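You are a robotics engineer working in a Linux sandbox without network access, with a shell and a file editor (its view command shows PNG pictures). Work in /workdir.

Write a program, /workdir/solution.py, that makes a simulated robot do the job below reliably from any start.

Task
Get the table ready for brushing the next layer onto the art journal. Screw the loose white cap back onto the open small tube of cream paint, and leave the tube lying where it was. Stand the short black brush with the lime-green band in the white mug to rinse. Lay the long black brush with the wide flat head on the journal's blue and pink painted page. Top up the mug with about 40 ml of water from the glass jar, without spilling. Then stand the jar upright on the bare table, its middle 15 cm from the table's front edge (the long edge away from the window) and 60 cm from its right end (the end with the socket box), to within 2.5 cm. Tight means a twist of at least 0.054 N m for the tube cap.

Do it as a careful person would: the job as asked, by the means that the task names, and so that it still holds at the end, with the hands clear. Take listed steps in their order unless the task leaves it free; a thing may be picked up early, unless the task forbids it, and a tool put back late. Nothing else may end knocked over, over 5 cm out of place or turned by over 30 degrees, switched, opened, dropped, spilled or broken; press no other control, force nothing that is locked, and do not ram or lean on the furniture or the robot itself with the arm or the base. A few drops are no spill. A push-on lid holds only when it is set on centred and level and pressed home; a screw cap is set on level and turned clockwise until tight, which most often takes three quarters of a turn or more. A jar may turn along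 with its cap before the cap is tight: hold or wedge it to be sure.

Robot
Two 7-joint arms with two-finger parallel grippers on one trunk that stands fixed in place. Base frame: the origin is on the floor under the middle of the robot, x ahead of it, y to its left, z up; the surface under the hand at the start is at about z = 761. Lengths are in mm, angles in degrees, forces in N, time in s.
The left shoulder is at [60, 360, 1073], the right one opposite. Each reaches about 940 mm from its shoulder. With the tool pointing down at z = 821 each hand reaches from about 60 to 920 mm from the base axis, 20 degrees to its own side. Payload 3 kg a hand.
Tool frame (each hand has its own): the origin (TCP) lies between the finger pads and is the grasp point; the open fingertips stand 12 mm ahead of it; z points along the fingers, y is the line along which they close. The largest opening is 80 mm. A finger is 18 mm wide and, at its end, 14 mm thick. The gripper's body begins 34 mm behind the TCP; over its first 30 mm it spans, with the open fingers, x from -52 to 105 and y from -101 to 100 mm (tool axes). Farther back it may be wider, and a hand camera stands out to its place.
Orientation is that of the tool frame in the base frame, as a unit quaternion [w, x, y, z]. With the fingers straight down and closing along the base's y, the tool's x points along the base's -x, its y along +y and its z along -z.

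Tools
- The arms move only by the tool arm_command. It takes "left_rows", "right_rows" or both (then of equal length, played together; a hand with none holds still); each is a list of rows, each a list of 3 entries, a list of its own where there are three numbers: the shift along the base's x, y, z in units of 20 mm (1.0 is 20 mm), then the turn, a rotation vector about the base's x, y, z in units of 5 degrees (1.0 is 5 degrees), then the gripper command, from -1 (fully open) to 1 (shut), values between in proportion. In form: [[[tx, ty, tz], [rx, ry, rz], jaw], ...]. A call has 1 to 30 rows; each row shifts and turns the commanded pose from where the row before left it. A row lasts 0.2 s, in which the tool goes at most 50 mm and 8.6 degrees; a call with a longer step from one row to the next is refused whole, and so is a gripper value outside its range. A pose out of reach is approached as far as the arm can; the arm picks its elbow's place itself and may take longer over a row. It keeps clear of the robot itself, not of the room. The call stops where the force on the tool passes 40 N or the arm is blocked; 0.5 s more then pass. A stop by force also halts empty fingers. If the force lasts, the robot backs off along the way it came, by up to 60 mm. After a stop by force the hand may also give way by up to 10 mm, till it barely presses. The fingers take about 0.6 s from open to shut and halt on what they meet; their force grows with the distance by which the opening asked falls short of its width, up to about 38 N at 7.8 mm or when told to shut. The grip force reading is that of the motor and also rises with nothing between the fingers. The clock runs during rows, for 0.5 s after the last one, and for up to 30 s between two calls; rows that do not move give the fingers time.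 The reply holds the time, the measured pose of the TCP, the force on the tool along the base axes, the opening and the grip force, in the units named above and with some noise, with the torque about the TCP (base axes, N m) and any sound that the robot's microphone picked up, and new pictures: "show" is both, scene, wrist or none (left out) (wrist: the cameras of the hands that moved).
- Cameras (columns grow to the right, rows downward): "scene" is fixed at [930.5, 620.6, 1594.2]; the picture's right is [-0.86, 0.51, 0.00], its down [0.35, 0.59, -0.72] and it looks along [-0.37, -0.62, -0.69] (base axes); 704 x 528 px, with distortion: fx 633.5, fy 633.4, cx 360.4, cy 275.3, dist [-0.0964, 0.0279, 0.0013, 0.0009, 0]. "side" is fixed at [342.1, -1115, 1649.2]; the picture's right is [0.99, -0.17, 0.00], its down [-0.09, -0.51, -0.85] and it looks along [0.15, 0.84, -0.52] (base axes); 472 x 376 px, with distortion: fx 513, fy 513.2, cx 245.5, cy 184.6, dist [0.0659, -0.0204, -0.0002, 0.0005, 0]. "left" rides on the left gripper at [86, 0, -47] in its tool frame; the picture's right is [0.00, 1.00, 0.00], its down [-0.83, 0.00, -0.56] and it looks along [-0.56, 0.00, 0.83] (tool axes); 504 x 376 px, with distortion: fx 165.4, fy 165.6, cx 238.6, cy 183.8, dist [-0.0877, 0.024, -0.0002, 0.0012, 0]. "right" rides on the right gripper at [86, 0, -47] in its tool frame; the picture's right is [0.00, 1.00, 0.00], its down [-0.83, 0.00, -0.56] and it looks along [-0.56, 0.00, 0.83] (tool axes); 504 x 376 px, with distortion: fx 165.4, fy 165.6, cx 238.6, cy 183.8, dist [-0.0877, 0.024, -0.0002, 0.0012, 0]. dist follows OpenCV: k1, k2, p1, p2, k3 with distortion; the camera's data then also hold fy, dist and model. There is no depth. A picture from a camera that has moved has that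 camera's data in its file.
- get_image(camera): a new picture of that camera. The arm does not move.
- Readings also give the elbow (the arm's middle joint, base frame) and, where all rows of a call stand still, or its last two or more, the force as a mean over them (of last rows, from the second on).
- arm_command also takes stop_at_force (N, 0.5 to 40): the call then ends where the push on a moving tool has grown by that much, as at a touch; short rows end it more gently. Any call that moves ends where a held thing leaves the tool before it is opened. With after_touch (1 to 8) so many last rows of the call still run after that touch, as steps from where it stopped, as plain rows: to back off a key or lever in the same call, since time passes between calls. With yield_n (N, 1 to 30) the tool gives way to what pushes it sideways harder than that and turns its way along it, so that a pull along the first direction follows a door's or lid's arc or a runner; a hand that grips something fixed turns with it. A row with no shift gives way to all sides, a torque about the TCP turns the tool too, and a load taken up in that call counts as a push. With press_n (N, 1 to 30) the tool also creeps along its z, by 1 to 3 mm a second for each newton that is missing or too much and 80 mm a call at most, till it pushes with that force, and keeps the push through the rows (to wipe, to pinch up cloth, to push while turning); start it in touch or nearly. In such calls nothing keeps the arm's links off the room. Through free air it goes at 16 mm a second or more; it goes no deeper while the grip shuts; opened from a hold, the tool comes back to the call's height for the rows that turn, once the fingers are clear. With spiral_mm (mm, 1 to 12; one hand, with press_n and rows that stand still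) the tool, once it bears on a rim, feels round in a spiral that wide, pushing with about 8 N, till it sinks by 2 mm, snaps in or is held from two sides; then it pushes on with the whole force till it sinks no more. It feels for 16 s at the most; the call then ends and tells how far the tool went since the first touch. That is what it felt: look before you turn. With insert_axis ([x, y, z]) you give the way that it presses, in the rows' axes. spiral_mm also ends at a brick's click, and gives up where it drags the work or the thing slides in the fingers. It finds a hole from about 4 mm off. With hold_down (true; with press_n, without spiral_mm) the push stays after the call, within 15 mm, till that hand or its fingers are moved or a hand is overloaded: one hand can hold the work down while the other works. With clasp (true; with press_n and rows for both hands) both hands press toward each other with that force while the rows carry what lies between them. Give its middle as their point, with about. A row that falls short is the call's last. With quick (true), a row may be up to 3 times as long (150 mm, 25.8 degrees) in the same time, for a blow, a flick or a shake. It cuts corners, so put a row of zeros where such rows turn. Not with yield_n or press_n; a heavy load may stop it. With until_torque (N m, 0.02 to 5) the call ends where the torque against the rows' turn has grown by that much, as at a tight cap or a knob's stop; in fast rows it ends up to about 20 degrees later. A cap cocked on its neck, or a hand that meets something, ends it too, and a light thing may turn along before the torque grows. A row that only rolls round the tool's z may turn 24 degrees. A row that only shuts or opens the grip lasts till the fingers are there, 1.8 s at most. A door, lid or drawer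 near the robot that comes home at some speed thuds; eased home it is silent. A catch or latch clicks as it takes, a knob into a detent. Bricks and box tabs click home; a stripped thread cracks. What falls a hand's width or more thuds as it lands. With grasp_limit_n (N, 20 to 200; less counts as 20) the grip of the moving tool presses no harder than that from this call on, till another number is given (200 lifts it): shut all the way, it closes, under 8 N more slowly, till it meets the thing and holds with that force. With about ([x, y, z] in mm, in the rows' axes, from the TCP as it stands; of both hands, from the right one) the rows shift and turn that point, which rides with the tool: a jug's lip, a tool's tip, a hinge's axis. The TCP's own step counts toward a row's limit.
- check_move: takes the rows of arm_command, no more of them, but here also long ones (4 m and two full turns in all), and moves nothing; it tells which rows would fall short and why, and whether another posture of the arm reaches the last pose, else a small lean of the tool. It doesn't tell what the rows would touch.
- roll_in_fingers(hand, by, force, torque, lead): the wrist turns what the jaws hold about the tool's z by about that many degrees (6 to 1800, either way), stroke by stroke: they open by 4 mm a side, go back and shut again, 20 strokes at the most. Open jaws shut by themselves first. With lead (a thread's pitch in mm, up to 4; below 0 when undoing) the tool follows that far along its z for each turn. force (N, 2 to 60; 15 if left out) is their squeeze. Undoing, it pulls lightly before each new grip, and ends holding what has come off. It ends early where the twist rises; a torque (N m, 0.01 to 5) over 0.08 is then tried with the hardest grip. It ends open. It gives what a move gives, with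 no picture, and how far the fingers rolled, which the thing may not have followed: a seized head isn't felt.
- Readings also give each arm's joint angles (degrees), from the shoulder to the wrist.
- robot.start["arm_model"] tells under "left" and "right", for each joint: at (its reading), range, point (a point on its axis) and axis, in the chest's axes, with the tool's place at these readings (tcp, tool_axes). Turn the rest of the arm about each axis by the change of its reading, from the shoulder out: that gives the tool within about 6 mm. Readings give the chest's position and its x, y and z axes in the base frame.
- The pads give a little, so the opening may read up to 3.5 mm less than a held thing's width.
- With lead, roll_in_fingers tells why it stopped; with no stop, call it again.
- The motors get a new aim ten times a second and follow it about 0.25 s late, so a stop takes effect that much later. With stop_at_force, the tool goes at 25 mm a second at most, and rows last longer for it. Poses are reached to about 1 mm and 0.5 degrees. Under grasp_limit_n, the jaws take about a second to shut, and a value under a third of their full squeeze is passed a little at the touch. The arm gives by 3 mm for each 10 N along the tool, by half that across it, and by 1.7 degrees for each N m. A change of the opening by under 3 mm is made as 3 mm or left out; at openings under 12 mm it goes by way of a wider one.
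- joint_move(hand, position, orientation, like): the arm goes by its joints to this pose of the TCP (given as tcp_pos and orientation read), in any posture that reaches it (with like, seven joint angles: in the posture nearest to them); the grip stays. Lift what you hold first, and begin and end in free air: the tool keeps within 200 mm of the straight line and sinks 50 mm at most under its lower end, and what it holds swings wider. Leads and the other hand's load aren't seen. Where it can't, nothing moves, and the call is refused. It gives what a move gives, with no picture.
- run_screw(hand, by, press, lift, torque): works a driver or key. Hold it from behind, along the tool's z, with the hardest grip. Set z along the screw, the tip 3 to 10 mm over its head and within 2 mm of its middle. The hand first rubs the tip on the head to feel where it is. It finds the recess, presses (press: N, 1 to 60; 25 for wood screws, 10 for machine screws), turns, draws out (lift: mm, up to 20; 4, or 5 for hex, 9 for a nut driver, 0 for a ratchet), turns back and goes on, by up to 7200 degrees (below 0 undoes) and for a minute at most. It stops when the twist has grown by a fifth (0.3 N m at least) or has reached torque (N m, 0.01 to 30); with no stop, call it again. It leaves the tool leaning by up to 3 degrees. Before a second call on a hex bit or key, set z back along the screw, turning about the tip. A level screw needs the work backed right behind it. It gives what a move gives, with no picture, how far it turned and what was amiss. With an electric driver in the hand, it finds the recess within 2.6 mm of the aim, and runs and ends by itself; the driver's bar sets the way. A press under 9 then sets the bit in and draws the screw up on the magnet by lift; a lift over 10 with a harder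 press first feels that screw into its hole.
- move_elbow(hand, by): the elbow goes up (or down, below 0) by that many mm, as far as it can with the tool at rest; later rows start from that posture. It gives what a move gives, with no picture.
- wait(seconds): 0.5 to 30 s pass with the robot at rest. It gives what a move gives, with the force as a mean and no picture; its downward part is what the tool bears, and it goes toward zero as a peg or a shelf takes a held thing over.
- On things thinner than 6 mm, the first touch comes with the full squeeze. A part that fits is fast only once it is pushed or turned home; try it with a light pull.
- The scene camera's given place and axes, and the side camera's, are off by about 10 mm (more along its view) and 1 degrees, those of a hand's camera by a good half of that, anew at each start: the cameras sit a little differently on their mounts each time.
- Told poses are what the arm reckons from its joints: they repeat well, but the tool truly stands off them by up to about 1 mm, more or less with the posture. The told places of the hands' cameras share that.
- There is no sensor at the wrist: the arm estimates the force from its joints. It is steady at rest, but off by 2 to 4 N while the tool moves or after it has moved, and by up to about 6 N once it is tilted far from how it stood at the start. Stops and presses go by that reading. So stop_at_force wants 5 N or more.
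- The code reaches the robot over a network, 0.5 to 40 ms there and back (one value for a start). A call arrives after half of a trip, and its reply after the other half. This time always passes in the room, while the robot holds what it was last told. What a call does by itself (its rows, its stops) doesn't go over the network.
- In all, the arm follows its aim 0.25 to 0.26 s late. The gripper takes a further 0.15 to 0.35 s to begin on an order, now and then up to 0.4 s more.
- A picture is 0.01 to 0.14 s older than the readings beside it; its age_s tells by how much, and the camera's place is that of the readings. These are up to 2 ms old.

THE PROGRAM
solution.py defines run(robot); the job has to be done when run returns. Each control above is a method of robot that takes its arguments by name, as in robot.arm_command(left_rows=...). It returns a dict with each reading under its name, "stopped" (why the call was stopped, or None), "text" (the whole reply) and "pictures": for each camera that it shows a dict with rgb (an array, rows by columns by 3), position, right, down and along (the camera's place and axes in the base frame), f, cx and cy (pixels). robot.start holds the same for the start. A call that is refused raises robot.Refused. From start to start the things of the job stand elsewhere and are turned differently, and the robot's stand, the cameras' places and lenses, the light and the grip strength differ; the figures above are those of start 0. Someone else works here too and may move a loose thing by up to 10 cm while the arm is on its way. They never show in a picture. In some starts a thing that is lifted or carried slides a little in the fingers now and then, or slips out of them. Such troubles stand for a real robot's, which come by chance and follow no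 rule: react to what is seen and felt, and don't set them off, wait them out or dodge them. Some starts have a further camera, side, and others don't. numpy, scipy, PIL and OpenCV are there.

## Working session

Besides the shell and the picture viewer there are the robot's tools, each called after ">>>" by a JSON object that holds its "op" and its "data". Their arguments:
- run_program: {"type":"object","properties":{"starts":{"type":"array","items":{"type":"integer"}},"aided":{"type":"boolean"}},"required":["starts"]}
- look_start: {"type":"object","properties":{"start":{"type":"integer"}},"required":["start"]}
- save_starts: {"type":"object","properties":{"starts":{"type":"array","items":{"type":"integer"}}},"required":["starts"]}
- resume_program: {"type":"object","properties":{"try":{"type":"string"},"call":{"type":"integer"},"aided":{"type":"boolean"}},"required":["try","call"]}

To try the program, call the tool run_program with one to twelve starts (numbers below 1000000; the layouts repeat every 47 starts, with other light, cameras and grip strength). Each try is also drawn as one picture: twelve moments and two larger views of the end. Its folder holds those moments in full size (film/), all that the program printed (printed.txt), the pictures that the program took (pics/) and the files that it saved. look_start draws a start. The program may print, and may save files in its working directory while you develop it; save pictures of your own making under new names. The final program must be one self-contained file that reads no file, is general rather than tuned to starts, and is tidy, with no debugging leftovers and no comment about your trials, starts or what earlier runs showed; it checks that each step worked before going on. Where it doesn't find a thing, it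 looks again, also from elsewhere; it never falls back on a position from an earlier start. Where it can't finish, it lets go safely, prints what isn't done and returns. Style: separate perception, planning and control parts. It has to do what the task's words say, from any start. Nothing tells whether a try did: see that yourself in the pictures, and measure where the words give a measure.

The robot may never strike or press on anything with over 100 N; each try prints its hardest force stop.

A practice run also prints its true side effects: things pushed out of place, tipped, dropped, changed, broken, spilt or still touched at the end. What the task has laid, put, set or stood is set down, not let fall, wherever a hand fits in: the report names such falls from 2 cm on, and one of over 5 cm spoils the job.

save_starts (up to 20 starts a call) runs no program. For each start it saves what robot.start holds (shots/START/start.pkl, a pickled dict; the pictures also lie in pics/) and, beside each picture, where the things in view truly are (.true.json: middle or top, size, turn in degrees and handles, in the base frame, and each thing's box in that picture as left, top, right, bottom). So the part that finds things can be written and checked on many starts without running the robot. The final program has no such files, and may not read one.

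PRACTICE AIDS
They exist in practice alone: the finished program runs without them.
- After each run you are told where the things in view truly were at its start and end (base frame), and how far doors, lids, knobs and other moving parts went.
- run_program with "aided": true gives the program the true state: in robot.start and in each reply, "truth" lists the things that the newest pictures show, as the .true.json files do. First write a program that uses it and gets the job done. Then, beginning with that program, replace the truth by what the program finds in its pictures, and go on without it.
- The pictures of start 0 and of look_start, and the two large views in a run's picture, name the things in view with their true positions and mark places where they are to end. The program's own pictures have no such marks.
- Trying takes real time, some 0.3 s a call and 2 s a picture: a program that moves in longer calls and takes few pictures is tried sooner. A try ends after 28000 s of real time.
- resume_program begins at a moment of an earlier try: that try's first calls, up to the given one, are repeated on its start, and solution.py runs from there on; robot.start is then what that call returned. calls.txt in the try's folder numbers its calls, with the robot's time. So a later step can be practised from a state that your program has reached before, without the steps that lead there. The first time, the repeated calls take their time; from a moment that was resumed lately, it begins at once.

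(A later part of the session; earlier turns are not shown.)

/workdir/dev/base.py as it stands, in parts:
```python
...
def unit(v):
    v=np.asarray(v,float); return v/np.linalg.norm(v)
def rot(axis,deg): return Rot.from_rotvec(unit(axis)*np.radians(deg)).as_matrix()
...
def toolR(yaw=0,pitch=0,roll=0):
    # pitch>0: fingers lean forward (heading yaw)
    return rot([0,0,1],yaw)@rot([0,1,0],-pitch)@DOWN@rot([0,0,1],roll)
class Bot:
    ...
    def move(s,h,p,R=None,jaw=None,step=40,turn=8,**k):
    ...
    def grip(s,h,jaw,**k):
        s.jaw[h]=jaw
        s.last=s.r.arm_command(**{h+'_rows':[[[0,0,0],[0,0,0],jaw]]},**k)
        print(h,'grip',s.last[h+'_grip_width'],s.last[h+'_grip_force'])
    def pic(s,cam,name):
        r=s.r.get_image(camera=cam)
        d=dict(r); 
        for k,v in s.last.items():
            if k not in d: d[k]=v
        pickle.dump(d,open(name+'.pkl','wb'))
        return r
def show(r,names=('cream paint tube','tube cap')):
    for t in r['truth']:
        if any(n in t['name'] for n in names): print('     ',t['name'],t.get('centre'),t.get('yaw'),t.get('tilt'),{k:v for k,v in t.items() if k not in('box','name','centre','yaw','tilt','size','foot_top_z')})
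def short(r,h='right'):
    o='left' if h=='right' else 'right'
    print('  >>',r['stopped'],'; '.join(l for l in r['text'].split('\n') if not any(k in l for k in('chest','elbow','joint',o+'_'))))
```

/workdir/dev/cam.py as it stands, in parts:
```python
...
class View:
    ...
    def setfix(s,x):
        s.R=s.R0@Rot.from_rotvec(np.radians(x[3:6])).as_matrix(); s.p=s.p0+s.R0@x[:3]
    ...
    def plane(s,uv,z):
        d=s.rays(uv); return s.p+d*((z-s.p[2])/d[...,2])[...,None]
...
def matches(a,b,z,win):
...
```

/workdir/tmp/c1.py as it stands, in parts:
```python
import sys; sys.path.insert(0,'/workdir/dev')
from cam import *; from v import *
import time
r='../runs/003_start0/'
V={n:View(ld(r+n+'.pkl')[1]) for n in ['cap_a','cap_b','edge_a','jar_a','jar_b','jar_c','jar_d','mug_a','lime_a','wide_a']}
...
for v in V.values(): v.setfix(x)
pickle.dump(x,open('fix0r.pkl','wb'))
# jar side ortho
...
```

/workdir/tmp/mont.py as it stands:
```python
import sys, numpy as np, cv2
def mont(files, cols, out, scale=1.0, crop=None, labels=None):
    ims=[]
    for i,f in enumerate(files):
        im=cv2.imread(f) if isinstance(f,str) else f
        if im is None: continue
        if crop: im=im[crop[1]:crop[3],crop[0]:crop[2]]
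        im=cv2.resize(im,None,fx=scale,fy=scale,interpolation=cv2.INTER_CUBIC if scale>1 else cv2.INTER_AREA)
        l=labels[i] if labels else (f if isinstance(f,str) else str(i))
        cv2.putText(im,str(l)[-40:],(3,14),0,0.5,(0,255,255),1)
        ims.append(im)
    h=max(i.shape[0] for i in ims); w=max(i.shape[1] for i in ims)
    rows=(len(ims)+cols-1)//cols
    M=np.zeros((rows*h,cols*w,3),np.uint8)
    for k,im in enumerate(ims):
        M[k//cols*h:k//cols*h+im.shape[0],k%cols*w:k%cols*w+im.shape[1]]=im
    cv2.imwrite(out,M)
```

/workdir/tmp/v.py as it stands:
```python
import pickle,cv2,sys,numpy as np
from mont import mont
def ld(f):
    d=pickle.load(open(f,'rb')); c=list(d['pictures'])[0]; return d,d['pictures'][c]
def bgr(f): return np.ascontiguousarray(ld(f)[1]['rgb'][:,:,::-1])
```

View /workdir/tmp/m1.png

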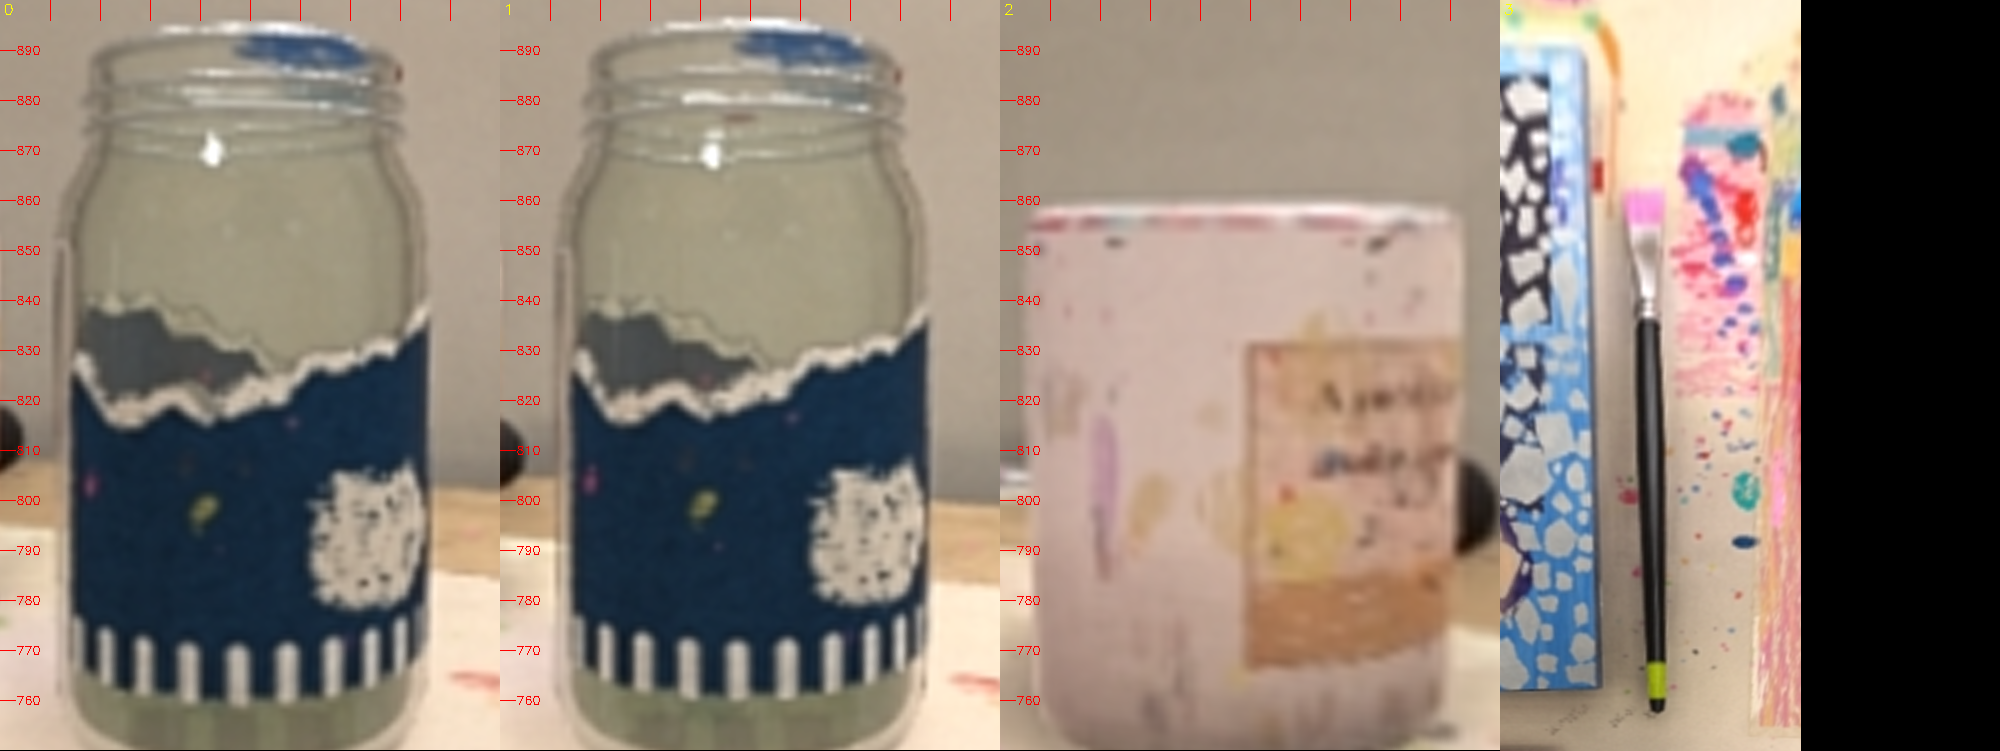

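```bash
cd /workdir/tmp; cat > c2.py <<'E'
import sys; sys.path.insert(0,'/workdir/dev')
from cam import *; from v import *
np.set_printoptions(suppress=True,precision=3,linewidth=200)
r='../runs/003_start0/'
names=['cap_a','cap_b','edge_a','jar_a','jar_d','mug_a','lime_a','wide_a']
views=[View(ld(r+n+'.pkl')[1]) for n in names]
x0=pickle.load(open('fix0r.pkl','rb'))
for v in views: v.setfix(x0)
M=[(a,b,m) for i,a in enumerate(views) for b in views[i+1:] for m in [matches(a,b,x0[6],6)] if m]
K0=views[0].K.copy(); d0=views[0].dist.copy()
def f(x,intr,per):
    for i,v in enumerate(views):
        v.K=K0.copy(); v.dist=d0.copy()
        if intr: v.K[0,0]+=x[7];v.K[1,1]+=x[8];v.K[0,2]+=x[9];v.K[1,2]+=x[10]; v.dist[:4]+=x[11:15]/100
        v.setfix(x[:6]+(x[15+6*i:21+6*i] if per else 0))
    return np.concatenate([((a.plane(m[0],x[6])-b.plane(m[1],x[6]))[:,:2]/m[2]).ravel() for a,b,m in M]+[x[:3]/60,x[3:6]/6,[(x[6]-761)/3],x[7:15]/30,x[15:]*np.tile([.3,.3,.3,1,1,1],8)])
for intr,per in [(0,0),(1,0),(0,1),(1,1)]:
    x=np.zeros(15+48); x[:7]=x0
    x=least_squares(f,x,args=(intr,per),loss='cauchy',f_scale=.4,max_nfev=40).x
    print(intr,per,np.median(abs(f(x,intr,per)[:-63])),x[:15]); 
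    if per: print(x[15:].reshape(-1,6))
print([(names[views.index(a)],names[views.index(b)],len(m[0])) for a,b,m in M])
E
python3 c2.py
```

```text
0 0 0.6669865593294007 [  5.331  -3.46  -10.715  -0.128   0.543   0.451 761.336   0.      0.      0.      0.      0.      0.      0.      0.   ]
1 0 0.5292577824698788 [  4.725  -3.808  -7.783   0.331   0.465   0.424 760.546  -0.258  -0.868  -0.369  -1.541  -0.969   0.274  -0.197   0.076]
0 1 0.18270561241283118 [  82.354 -164.806   -8.104    0.589   -0.321    0.305  777.16    -0.       0.       0.      -0.       0.      -0.      -0.       0.   ]
[[-105.077  124.412   22.74    -0.044   -0.235   -0.064]
 [-103.887   68.988  105.239   -0.247   -0.185   -0.255]
 [   1.769  -82.395   -0.05     0.229    0.65    -0.782]
 [  41.504  -43.338   61.76     0.823    0.156    0.328]
 [  36.511  -17.823 -137.825    0.028    0.188    0.111]
 [   0.304   -0.04  -159.072    0.789   -0.179   -0.109]
 [ -99.693   10.97   -29.354   -0.431   -0.628    0.025]
 [  20.999  -55.799  -55.929   -0.074    0.749    0.343]]
1 1 0.14854688870879001 [100.943 -94.165 -73.208   1.118   0.08    0.093 872.534  -7.112  -8.32    2.83    0.823   0.393  -0.474   0.292   0.123]
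[[-101.193  153.902   60.939   -0.017   -0.573    0.024]
 [-100.083   85.94   167.844    0.379   -0.23    -0.096]
 [  81.009 -159.875   -0.022   -0.125    0.156   -0.269]
 [  58.457  -52.732  114.839    1.254    0.08     0.253]
 [  53.169  -18.27   -75.38    -0.178    0.13     0.086]
 [   0.225   -0.39   -93.067    0.153    0.05    -0.125]
 [ -95.213   11.072   -5.467   -0.296   -0.466   -0.113]
 [  59.033  -72.74   -38.348    0.056    0.623    0.371]]
[('cap_a', 'cap_b', 25), ('cap_b', 'edge_a', 32), ('cap_b', 'jar_a', 70), ('cap_b', 'lime_a', 56), ('edge_a', 'jar_a', 31), ('edge_a', 'wide_a', 14), ('jar_a', 'jar_d', 61), ('jar_a', 'mug_a', 40), ('jar_a', 'lime_a', 71), ('jar_a', 'wide_a', 70), ('jar_d', 'mug_a', 67), ('jar_d', 'wide_a', 10), ('lime_a', 'wide_a', 38)]
```

```bash
cd /workdir; cat > tmp/patch.py <<'E'
s=open('/workdir/dev/base.py').read()
s=s.replace("    def pic(s,cam,name):\n","    def pic(s,cam,name,settle=0):\n        if settle: s.last=s.r.wait(seconds=settle)\n")
s+='''
def mugc(t):
    a=np.radians(t['yaw']+90); return np.array(t['centre'][:2])-16.5*np.array([np.cos(a),np.sin(a)])
def lookR(pos,target,yaw=None):
    """tool pose that puts the camera at pos looking at target"""
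    d=unit(np.asarray(target,float)-pos); yaw=np.degrees(np.arctan2(d[1],d[0])) if yaw is None else yaw
    R=toolR(yaw,np.degrees(np.arccos(-d[2]))-34.2); return np.asarray(pos,float)-R@[86,0,-47],R
'''
open('/workdir/dev/base.py','w').write(s)
E
python3 tmp/patch.py
cat dev/base.py > solution.py; cat >> solution.py <<'E'
def run(robot):
    b=Bot(robot)
    T={t['name']:t for t in robot.start['truth']}
    J=np.array(T['water jar']['centre'][:2]+[761.]); M=np.append(mugc(T['rinsing mug']),858)
    b.move('left',[500,400,1100],toolR())
    for i,(p,R) in enumerate([([600,-100,1000],toolR()),([650,-50,900],toolR(60)),([680,-100,950],toolR(-60,10)),([600,-50,950],toolR(20,-20)),([700,-130,1000],toolR(0,20))]):
        b.move('right',p,R); b.pic('right',f'cal{i}a'); b.pic('right',f'cal{i}b',1.0)
    for i,(dx,z) in enumerate([(-30,1000),(-90,980),(-130,930)]):
        p,R=lookR(J+[dx,0,z-761],J+[0,0,70]); b.move('right',p,R); b.pic('right',f'lev{i}',.5)
    head=20; R=toolR(head,55); hd=rot([0,0,1],head)[:,0]
    g=J+[0,0,120]-3*hd
    b.move('right',g-R[:,2]*70,R); b.pic('right','pre',.5)
    b.move('right',g,R,step=10); b.pic('right','pre2',.5)
    b.grip('right',1); short(b.last); show(b.last,['jar'])
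    def weigh():
        b.last=robot.wait(seconds=2); print('   W',b.last['right_mean force'],b.last['right_wrist_torque'],[l for l in b.last['text'].split('\n') if 'sound' in l or 'hear' in l])
    weigh()
    for k in range(3):
        b.move('right',g+[0,0,10],R,step=10); b.move('right',g+[0,0,30],R,step=10); weigh()
    show(b.pic('right','held'),['jar'])
    p,Rl=lookR(M+[-60,170,110],M+[0,-10,20]); b.move('left',p,Rl)
    gam=100; u=rot([0,0,1],gam)[:,0]; w=rot([0,0,1],gam)[:,1]
    R0=rot([0,0,1],gam-45-head)
    def pose(th,L):
        Q=rot(w,th); base=L-Q@(28*u+[0,0,128]); return base+Q@R0@(g-J),Q@R0@R
    L=M-u*15+[0,0,20]
    b.move('right',*pose(0,M-u*70+[0,0,60]),step=20,turn=4)
    b.move('right',*pose(30,M-u*35+[0,0,45]),step=10,turn=3)
    b.move('right',*pose(45,L+[0,0,15]),step=10,turn=3)
    for th in range(48,80,3):
        b.move('right',*pose(th,L+[0,0,max(0,(60-th))]),step=10,turn=1); short(b.last)
        r=b.pic('left',f'l{th}');show(r,['jar','mug']); weigh(); b.pic('right',f'r{th}')
    b.move('right',*pose(45,L+[0,0,15]),step=10,turn=3)
    b.move('right',*pose(30,M-u*35+[0,0,45]),step=10,turn=3)
    b.move('right',*pose(0,M-u*70+[0,0,60]),step=20,turn=4)
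    b.move('right',g+[0,0,30],R,step=20,turn=4)
    for k in range(3):
        b.move('right',g+[0,0,10],R,step=10); b.move('right',g+[0,0,30],R,step=10); weigh()
    show(b.pic('right','held2'),['jar'])
    b.move('right',g,R,step=5); b.grip('right',-1)
    b.move('right',g-R[:,2]*70,R)
    for i,(dx,z) in enumerate([(-130,930),(-90,980),(-30,1000)]):
        p,R=lookR(J+[dx,0,z-761],J+[0,0,70]); b.move('right',p,R); b.pic('right',f'lev{5-i}',.5)
E
```

```text
(no output)
```

>>> {"op": "run_program", "data": {"starts": [21], "aided": true}}

```text
start 21: the program ran to its end; ended at 142 s after 122 calls; force stops 0; side effects: spilled 5 ml or g; something was spilt; picture: runs/006_start21/film.png
truly, at the start (base frame, mm): small cream paint tube middle [430.0, 180.0, 772.0], turned -90.0 degrees; lime-banded brush middle [638.0, 29.0, 766.0], turned 1.0 degrees; rinsing mug middle [833.0, 5.0, 810.0], turned -100.0 degrees; wide flat brush middle [708.0, -253.0, 767.0], turned -2.0 degrees; art journal middle [667.0, 122.0, 766.0], turned -89.0 degrees; water jar middle [805.0, -147.0, 825.0], turned 10.0 degrees; table front top [345.0, 100.0, 760.0], turned -90.0 degrees; heat tool switch middle [736.0, -371.0, 816.0], slid to 0.0 (shut 0.0, open 12.0); clip lever middle [670.0, 201.0, 777.0], turned to -1.5 degrees (shut -31.0, open 30.0); large pink paint tube middle [682.0, 287.0, 774.0], turned -82.0 degrees; heat tool middle [742.0, -371.0, 786.0], turned 2.0 degrees; bulldog clip middle [669.0, 210.0, 769.0], turned -89.0 degrees; large peach paint tube middle [686.0, 340.0, 774.0], turned -90.0 degrees; tube cap middle [743.0, 258.0, 779.0], turned 100.0 degrees; pink grid ruler middle [524.0, 229.0, 762.0], turned -91.0 degrees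; ribbon offcut middle [573.0, 371.0, 762.0], its own corners [[555.0, 388.0, 762.0], [579.0, 349.0, 762.0], [591.0, 355.0, 762.0], [568.0, 393.0, 762.0]], 100% lying open
truly, at the end (base frame, mm): small cream paint tube middle [430.0, 180.0, 772.0], turned -90.0 degrees; lime-banded brush middle [638.0, 29.0, 766.0], turned 1.0 degrees; rinsing mug middle [833.0, 12.0, 810.0], turned -99.0 degrees; wide flat brush middle [708.0, -253.0, 767.0], turned -2.0 degrees; art journal middle [667.0, 122.0, 766.0], turned -89.0 degrees; water jar middle [813.0, -142.0, 825.0], turned 10.0 degrees; table front top [345.0, 100.0, 760.0], turned -90.0 degrees; wide flat brush bristles middle [823.0, -258.0, 766.0], turned to 0.1 degrees (shut -45.0, open 45.0); plastic scraper card middle [818.0, 142.0, 761.0], turned -83.0 degrees; lime-banded brush bristles middle [725.0, 31.0, 765.0], turned to 0.1 degrees (shut -45.0, open 45.0); red paint dab middle [663.0, -71.0, 765.0], slid to -0.0 (shut 0.0, open 1.0); painted page middle [667.0, 122.0, 771.0], turned to -0.0 degrees (shut 0.0, open 180.0); paint palette middle [659.0, -56.0, 762.0], turned -92.0 degrees; pink paint dab middle [636.0, -71.0, 765.0], slid to -0.0 (shut 0.0, open 1.0); clip lever middle [670.0, 201.0, 777.0], turned to -1.5 degrees (shut -31.0, open 30.0); heat tool switch middle [736.0, -371.0, 816.0], slid to 0.0 (shut 0.0, open 12.0)
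truly, parts that move: heat tool switch slides from 0 (shut) to 12 (open) mm: 0 at the start, 0 to 0 on the way, 0 at the end; clip lever turns from -31 (shut) to 30 (open) degrees: -1.5 at the start, -31 to -1.5 on the way, -1.5 at the end; peach paint dab slides from 0 (shut) to 1 (open) mm: -0 at the start, -0 to -0 on the way, -0 at the end; cream paint dab slides from 0 (shut) to 1 (open) mm: -0 at the start, -0 to -0 on the way, -0 at the end; pink paint dab slides from 0 (shut) to 1 (open) mm: -0 at the start, -0 to -0 on the way, -0 at the end; red paint dab slides from 0 (shut) to 1 (open) mm: -0 at the start, -0 to -0 on the way, -0 at the end; lime-banded brush bristles turns from -45 (shut) to 45 (open) degrees: 0.1 at the start, 0.1 to 0.1 on the way, 0.1 at the end; painted page turns from 0 (shut) to 180 (open) degrees: -0 at the start, -0 to -0 on the way, -0 at the end
e: 27.8
      rinsing mug [833.0, 12.0, 810.0] -99.0 0 {}
      water jar [831.0, -79.0, 881.0] 25.0 69 {}
   W [-0.78, 0.7, -5.25] [0.16, 0.09, -0.12] []
right move [820. -21. 906.] err [ 0.2 -3.6 -2.2] 7.74 [5.0, 60.0, 37.6, 68.3, -85.2, 54.4, -7.0] t 104.6
  >> None t: 104.6; right_tcp_pos: [819.9, -24.7, 903.6]; right_orientation: [0.179, -0.587, 0.725, -0.312]; right_ft_force: [-0.7, 0.7, -5.2]; right_wrist_torque: [0.14, 0.08, -0.11]; right_grip_width: 61.0; right_grip_force: 27.9
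      rinsing mug [833.0, 12.0, 810.0] -99.0 0 {}
      water jar [831.0, -79.0, 881.0] 25.0 68 {}
   W [-0.74, 0.69, -5.23] [0.16, 0.07, -0.11] []
right move [822. -34. 909.] err [0.1 0.1 1.1] 0.61 [-7.3, 60.5, 44.7, 75.0, -77.3, 35.7, -4.3] t 109.6
right move [826. -57. 911.] err [ 0.  -0.2 -0.2] 0.31 [-17.5, 65.6, 52.7, 78.4, -72.8, 26.6, -8.0] t 111.5
right move [832. -91. 910.] err [ 0.4  0.6 -0.4] 0.13 [-31.5, 83.2, 68.7, 82.1, -57.8, 16.5, -25.3] t 113.6
right move [ 802. -148.  911.] err [-0.2 -0.9  0.8] 0.19 [20.7, 45.5, -12.7, 101.3, -29.0, -24.8, 29.5] t 116.0
right move [ 802. -148.  891.] err [-0.5  0.4 -0.2] 0.29 [21.7, 48.3, -13.6, 100.3, -27.0, -26.3, 28.6] t 117.1
right move [ 802. -148.  911.] err [ 0.7  0.1 -0.1] 0.56 [20.1, 45.9, -12.1, 100.9, -29.0, -25.5, 28.9] t 118.2
   W [0.83, -0.27, -5.84] [-0.12, -0.03, 0.08] []
right move [ 802. -148.  891.] err [-0.8 -0.6  0.2] 0.26 [20.9, 48.2, -12.8, 100.3, -27.1, -26.4, 28.4] t 121.7
right move [ 802. -148.  911.] err [ 0.6  0.3 -0.2] 0.46 [20.3, 45.5, -12.0, 101.1, -28.4, -24.2, 28.5] t 122.7
   W [-0.54, -0.09, -5.1] [-0.33, -0.12, -0.02] []
right move [ 802. -148.  891.] err [0.1 0.5 0. ] 0.18 [22.0, 48.7, -14.6, 99.7, -29.1, -26.7, 31.1] t 126.3
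right move [ 802. -148.  911.] err [ 0.  -1.  -0.5] 0.18 [20.9, 45.9, -13.4, 100.8, -30.7, -25.2, 31.3] t 127.5
   W [0.0, 0.06, -3.54] [-0.34, 0.03, -0.06] []
      water jar [807.0, -146.0, 850.0] 10.0 5 {}
right move [ 802. -148.  881.] err [1.4 1.3 6.6] 0.46 [22.1, 49.4, -14.5, 99.2, -28.2, -27.1, 30.1] t 131.9
right grip 79.8 0.0
right move [ 748. -168.  921.] err [-1.3 -1.7 -6.2] 0.62 [25.9, 38.8, -18.4, 115.6, -26.4, -31.5, 27.7] t 134.5
right move [ 771. -147.  913.] err [0.  0.7 0.2] 0.12 [9.5, 37.1, 8.7, 94.4, -19.6, 32.4, 30.8] t 136.3
right move [ 798. -147.  928.] err [-0.6 -0.5 -0.5] 0.29 [8.4, 53.8, 13.3, 57.3, -10.0, 72.9, 19.7] t 138.7
right move [ 834. -147.  922.] err [-28.5  -0.2   4.6] 16.23 [12.0, 69.8, 12.0, 27.3, -8.9, 91.0, 17.6] t 140.7
```

```bash
cd /workdir; R=$(ls -d runs/* | tail -1); cut -c1-200 $R/printed.txt | grep -v ">> None" | grep -v mug| sed 's/right move//'; grep ">>" $R/printed.txt | tail -2
```

```text
left move [ 500  400 1100] err [-0.2 -0.2  0.3] 0.16 [-2.3, -19.7, -2.7, 135.3, -0.9, 64.3, -4.5] t 1.6
 [ 600 -100 1000] err [-0.6  0.6  0.5] 0.11 [14.7, 13.1, 11.7, 112.5, -3.4, 54.7, 28.1] t 3.5
 [650 -50 900] err [ 0.7 -0.5  0.5] 0.36 [11.7, 33.1, 18.2, 99.2, -13.2, 49.9, -24.5] t 7.3
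 [ 680 -100  950] err [-0.7  0.6 -0.7] 0.23 [31.1, 28.2, -7.2, 98.2, -8.3, 53.0, 89.9] t 12.7
 [600 -50 950] err [ 0.  -0.5 -0.3] 0.19 [19.9, 32.3, 11.2, 88.7, -2.5, 79.2, 11.5] t 17.0
 [ 700 -130 1000] err [-0.5  0.3  0.5] 0.08 [18.9, 18.9, 1.7, 109.9, -13.5, 33.2, 30.6] t 20.4
 [ 834. -147.  922.] err [-42.    5.   23.6] 13.81 [14.3, 66.4, 5.1, 29.8, -2.0, 93.8, 16.8] t 23.9
 [ 798. -147.  928.] err [-0.4  0.6  1.1] 0.44 [13.1, 53.3, 4.9, 57.0, -2.7, 72.8, 16.9] t 25.9
 [ 771. -147.  913.] err [ 0.2 -0.9 -0.3] 0.35 [17.3, 36.7, -0.2, 95.0, -10.6, 31.0, 25.5] t 28.1
 [ 748. -168.  921.] err [0.4 0.7 0.9] 0.29 [19.9, 37.1, -10.0, 116.4, -20.3, -29.9, 17.9] t 30.9
 [ 802. -148.  881.] err [-0.8 -0.1 -0.4] 0.35 [17.6, 49.1, -7.1, 100.8, -19.9, -26.7, 18.5] t 33.9
right grip 63.5 27.2
      water jar [805.0, -147.0, 825.0] 10.0 0 {}
   W [1.37, -0.62, 2.34] [-0.43, -0.09, 0.01] []
 [ 802. -148.  891.] err [ 0.  -0.5 -2. ] 0.52 [16.1, 47.6, -5.7, 101.1, -21.9, -24.9, 18.8] t 40.8
 [ 802. -148.  911.] err [-0.4  0.1  0.9] 0.41 [16.2, 44.8, -5.6, 102.5, -21.6, -24.0, 19.0] t 41.9
   W [-0.04, -0.61, -5.51] [-0.11, 0.12, -0.04] []
 [ 802. -148.  891.] err [0.  0.8 0.5] 0.29 [17.4, 47.5, -6.7, 101.3, -20.1, -25.2, 18.3] t 45.6
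 [ 802. -148.  911.] err [ 0.4 -0.3 -0.8] 0.31 [15.7, 45.0, -5.1, 102.2, -22.1, -23.6, 18.6] t 46.5
   W [0.59, -0.5, -5.15] [-0.21, -0.01, -0.04] []
 [ 802. -148.  891.] err [-0.6  0.   0.8] 0.41 [16.7, 47.4, -6.1, 101.6, -20.3, -25.5, 18.3] t 50.0
 [ 802. -148.  911.] err [ 0.2 -1.5 -0.6] 0.4 [15.4, 44.8, -4.8, 102.4, -22.1, -23.6, 18.3] t 51.0
   W [0.24, -0.79, -5.24] [-0.15, -0.06, -0.05] []
      water jar [803.0, -148.0, 851.0] 9.0 0 {}
left move [788.  85. 971.] err [-0.3  0.1  0.9] 0.21 [7.0, 39.7, 13.2, 82.6, 24.1, 43.2, -71.3] t 56.5
 [832. -91. 910.] err [ 0.5 -1.3 -0.1] 0.46 [-31.8, 83.7, 69.1, 82.2, -58.0, 16.4, -25.9] t 58.9
 [826. -57. 911.] err [-0.8  0.8 -0.8] 0.23 [-16.8, 64.9, 51.6, 78.5, -71.8, 26.2, -7.8] t 61.6
 [822. -34. 909.] err [ 0.4 -0.7  1.4] 0.22 [-7.7, 60.7, 45.1, 75.0, -77.0, 35.5, -4.5] t 63.1
 [822. -33. 907.] err [ 0.3 -0.1  1.9] 0.42 [-6.1, 60.4, 44.1, 74.1, -77.3, 38.1, -4.9] t 64.5
      water jar [830.0, -75.0, 868.0] 35.0 47 {}
   W [-0.34, -2.78, 0.01] [-0.16, -0.05, -0.04] []
 [822. -32. 905.] err [-0.   0.9  2.2] 0.25 [-4.4, 59.9, 42.7, 73.6, -78.5, 39.8, -5.0] t 68.5
      water jar [830.0, -75.0, 869.0] 34.0 50 {}
   W [-0.29, -3.67, 4.26] [-0.16, 0.06, -0.03] []
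 [821. -31. 904.] err [-0.6  0.4  2. ] 0.36 [-2.8, 59.4, 41.3, 73.3, -79.9, 41.3, -4.2] t 72.2
      water jar [830.0, -77.0, 870.0] 32.0 53 {}
   W [0.35, -3.73, 8.74] [-0.21, -0.02, -0.12] []
 [821. -30. 902.] err [ 0.2 -0.2 -5. ] 0.36 [-1.1, 60.1, 40.1, 71.9, -80.4, 43.4, -5.0] t 76.0
      water jar [831.0, -78.0, 863.0] 31.0 56 {}
   W [0.52, -2.06, 1.17] [-0.15, 0.2, -0.12] []
 [821. -29. 900.] err [-0.7  0.5 -0.9] 0.19 [-0.7, 60.4, 41.1, 71.5, -83.2, 46.4, -4.6] t 80.0
      water jar [830.0, -78.0, 868.0] 30.0 59 {}
   W [-0.6, 0.49, -3.56] [0.11, 0.17, -0.08] []
 [821. -28. 901.] err [ 0.4 -0.4  0.1] 0.1 [1.0, 60.1, 40.0, 70.6, -84.0, 48.7, -5.2] t 84.0
      water jar [832.0, -79.0, 872.0] 28.0 62 {}
   W [-0.91, 0.43, -4.84] [0.0, 0.11, 0.09] []
 [821. -27. 902.] err [ 0.   0.  -0.5] 0.25 [2.4, 60.0, 39.2, 69.9, -84.4, 50.7, -6.0] t 87.7
      water jar [831.0, -79.0, 875.0] 27.0 64 {}
   W [-0.76, 1.55, -4.42] [0.0, 0.11, -0.13] []
 [820. -25. 903.] err [-0.4 -0.1  0.5] 0.08 [4.0, 59.7, 38.1, 69.3, -85.2, 52.9, -6.5] t 91.7
      water jar [831.0, -79.0, 880.0] 26.0 67 {}
   W [-0.95, 0.54, -4.91] [0.11, 0.15, -0.13] []
 [820. -24. 904.] err [-0.3 -0.7 -0.7] 1.77 [5.0, 60.0, 37.6, 68.3, -85.2, 54.4, -7.0] t 95.6
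      water jar [831.0, -79.0, 881.0] 25.0 69 {}
   W [-0.75, 0.7, -5.3] [0.16, 0.1, -0.11] []
 [820. -23. 905.] err [-0.1 -2.1 -1.5] 4.75 [5.0, 60.0, 37.6, 68.3, -85.2, 54.4, -7.0] t 99.8
      water jar [831.0, -79.0, 881.0] 25.0 69 {}
   W [-0.78, 0.7, -5.25] [0.16, 0.09, -0.12] []
 [820. -21. 906.] err [ 0.2 -3.6 -2.2] 7.74 [5.0, 60.0, 37.6, 68.3, -85.2, 54.4, -7.0] t 104.6
      water jar [831.0, -79.0, 881.0] 25.0 68 {}
   W [-0.74, 0.69, -5.23] [0.16, 0.07, -0.11] []
 [822. -34. 909.] err [0.1 0.1 1.1] 0.61 [-7.3, 60.5, 44.7, 75.0, -77.3, 35.7, -4.3] t 109.6
 [826. -57. 911.] err [ 0.  -0.2 -0.2] 0.31 [-17.5, 65.6, 52.7, 78.4, -72.8, 26.6, -8.0] t 111.5
 [832. -91. 910.] err [ 0.4  0.6 -0.4] 0.13 [-31.5, 83.2, 68.7, 82.1, -57.8, 16.5, -25.3] t 113.6
 [ 802. -148.  911.] err [-0.2 -0.9  0.8] 0.19 [20.7, 45.5, -12.7, 101.3, -29.0, -24.8, 29.5] t 116.0
 [ 802. -148.  891.] err [-0.5  0.4 -0.2] 0.29 [21.7, 48.3, -13.6, 100.3, -27.0, -26.3, 28.6] t 117.1
 [ 802. -148.  911.] err [ 0.7  0.1 -0.1] 0.56 [20.1, 45.9, -12.1, 100.9, -29.0, -25.5, 28.9] t 118.2
   W [0.83, -0.27, -5.84] [-0.12, -0.03, 0.08] []
 [ 802. -148.  891.] err [-0.8 -0.6  0.2] 0.26 [20.9, 48.2, -12.8, 100.3, -27.1, -26.4, 28.4] t 121.7
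 [ 802. -148.  911.] err [ 0.6  0.3 -0.2] 0.46 [20.3, 45.5, -12.0, 101.1, -28.4, -24.2, 28.5] t 122.7
   W [-0.54, -0.09, -5.1] [-0.33, -0.12, -0.02] []
 [ 802. -148.  891.] err [0.1 0.5 0. ] 0.18 [22.0, 48.7, -14.6, 99.7, -29.1, -26.7, 31.1] t 126.3
 [ 802. -148.  911.] err [ 0.  -1.  -0.5] 0.18 [20.9, 45.9, -13.4, 100.8, -30.7, -25.2, 31.3] t 127.5
   W [0.0, 0.06, -3.54] [-0.34, 0.03, -0.06] []
      water jar [807.0, -146.0, 850.0] 10.0 5 {}
 [ 802. -148.  881.] err [1.4 1.3 6.6] 0.46 [22.1, 49.4, -14.5, 99.2, -28.2, -27.1, 30.1] t 131.9
right grip 79.8 0.0
 [ 748. -168.  921.] err [-1.3 -1.7 -6.2] 0.62 [25.9, 38.8, -18.4, 115.6, -26.4, -31.5, 27.7] t 134.5
 [ 771. -147.  913.] err [0.  0.7 0.2] 0.12 [9.5, 37.1, 8.7, 94.4, -19.6, 32.4, 30.8] t 136.3
 [ 798. -147.  928.] err [-0.6 -0.5 -0.5] 0.29 [8.4, 53.8, 13.3, 57.3, -10.0, 72.9, 19.7] t 138.7
 [ 834. -147.  922.] err [-28.5  -0.2   4.6] 16.23 [12.0, 69.8, 12.0, 27.3, -8.9, 91.0, 17.6] t 140.7
  >> None t: 99.8; right_tcp_pos: [819.9, -24.7, 903.5]; right_orientation: [0.179, -0.587, 0.725, -0.312]; right_ft_force: [-0.7, 0.8, -5.3]; right_wrist_torque: [0.16, 0.09, -0.12]; right_grip_width: 61.0; right_grip_force: 27.8
  >> None t: 104.6; right_tcp_pos: [819.9, -24.7, 903.6]; right_orientation: [0.179, -0.587, 0.725, -0.312]; right_ft_force: [-0.7, 0.7, -5.2]; right_wrist_torque: [0.14, 0.08, -0.11]; right_grip_width: 61.0; right_grip_force: 27.9
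```

```bash
cd /workdir/tmp; python3 -c "
from v import *
r='../runs/006_start21/'
n=['l48','l54','l60','l66','r48','r54','r60','r66']
mont([bgr(r+x+'.pkl') for x in n],4,'m1.png',1.6,crop=(90,20,400,320),labels=n)
n=['lev0','lev1','lev2','pre','held','lev5','lev4','lev3','held2']
mont([bgr(r+x+'.pkl') for x in n],5,'m2.png',2,crop=(140,40,340,320),labels=n)"
```

```text
(no output)
```

View /workdir/tmp/m1.png

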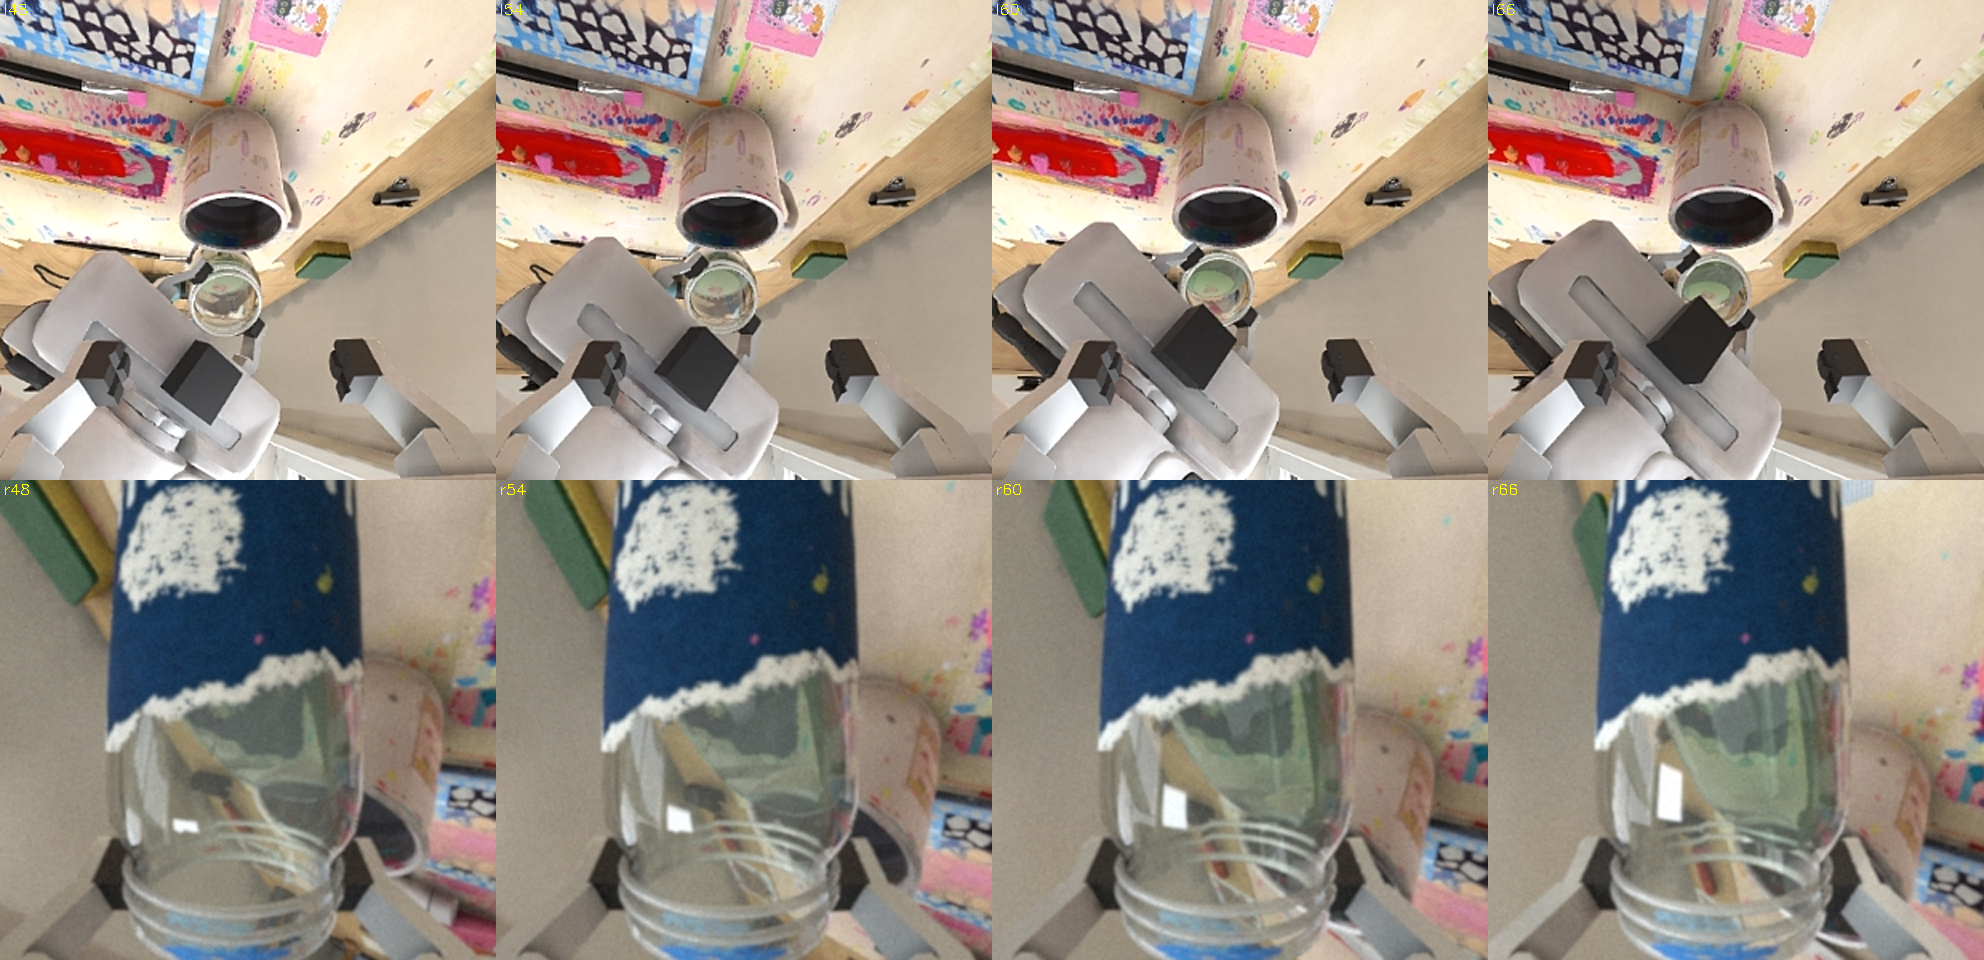

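View /workdir/tmp/m2.png

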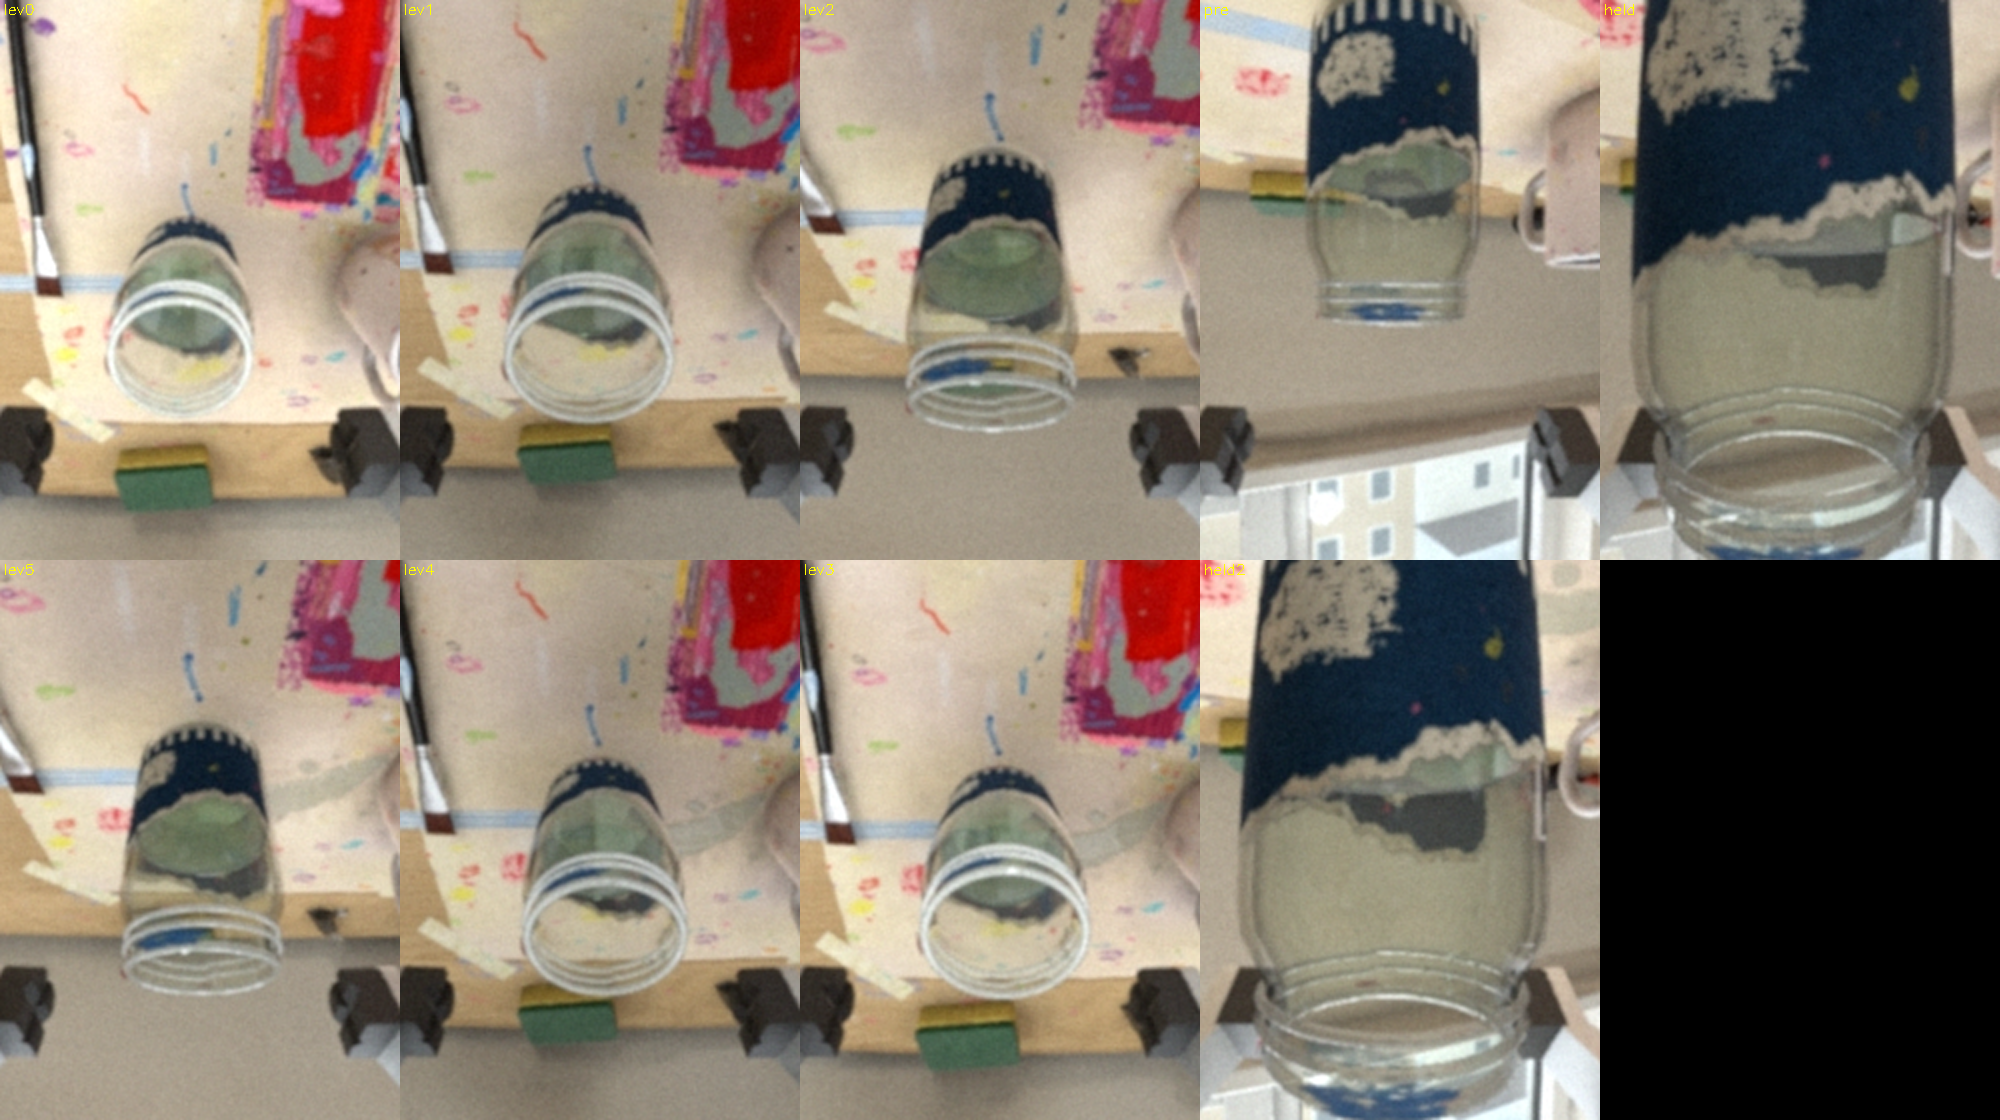

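```bash
cd /workdir/tmp; ls ../runs/006_start21/film; python3 -c "
from v import *
r='../runs/006_start21/'
n=['l66','l69','l72','l75','l78']
a=[bgr(r+x+'.pkl')[110:250,180:300] for x in n]
n2=['r66','r69','r72','r75','r78']
a+=[cv2.resize(bgr(r+x+'.pkl')[40:320,180:420],None,fx=.5,fy=.5,interpolation=cv2.INTER_AREA) for x in n2]
mont(a,5,'m1.png',3.2,labels=n+n2)"
```

```text
00_0s.png
01_13s.png
02_24s.png
03_35s.png
04_47s.png
05_59s.png
06_79s.png
07_90s.png
08_102s.png
09_116s.png
10_130s.png
11_142s.png
```

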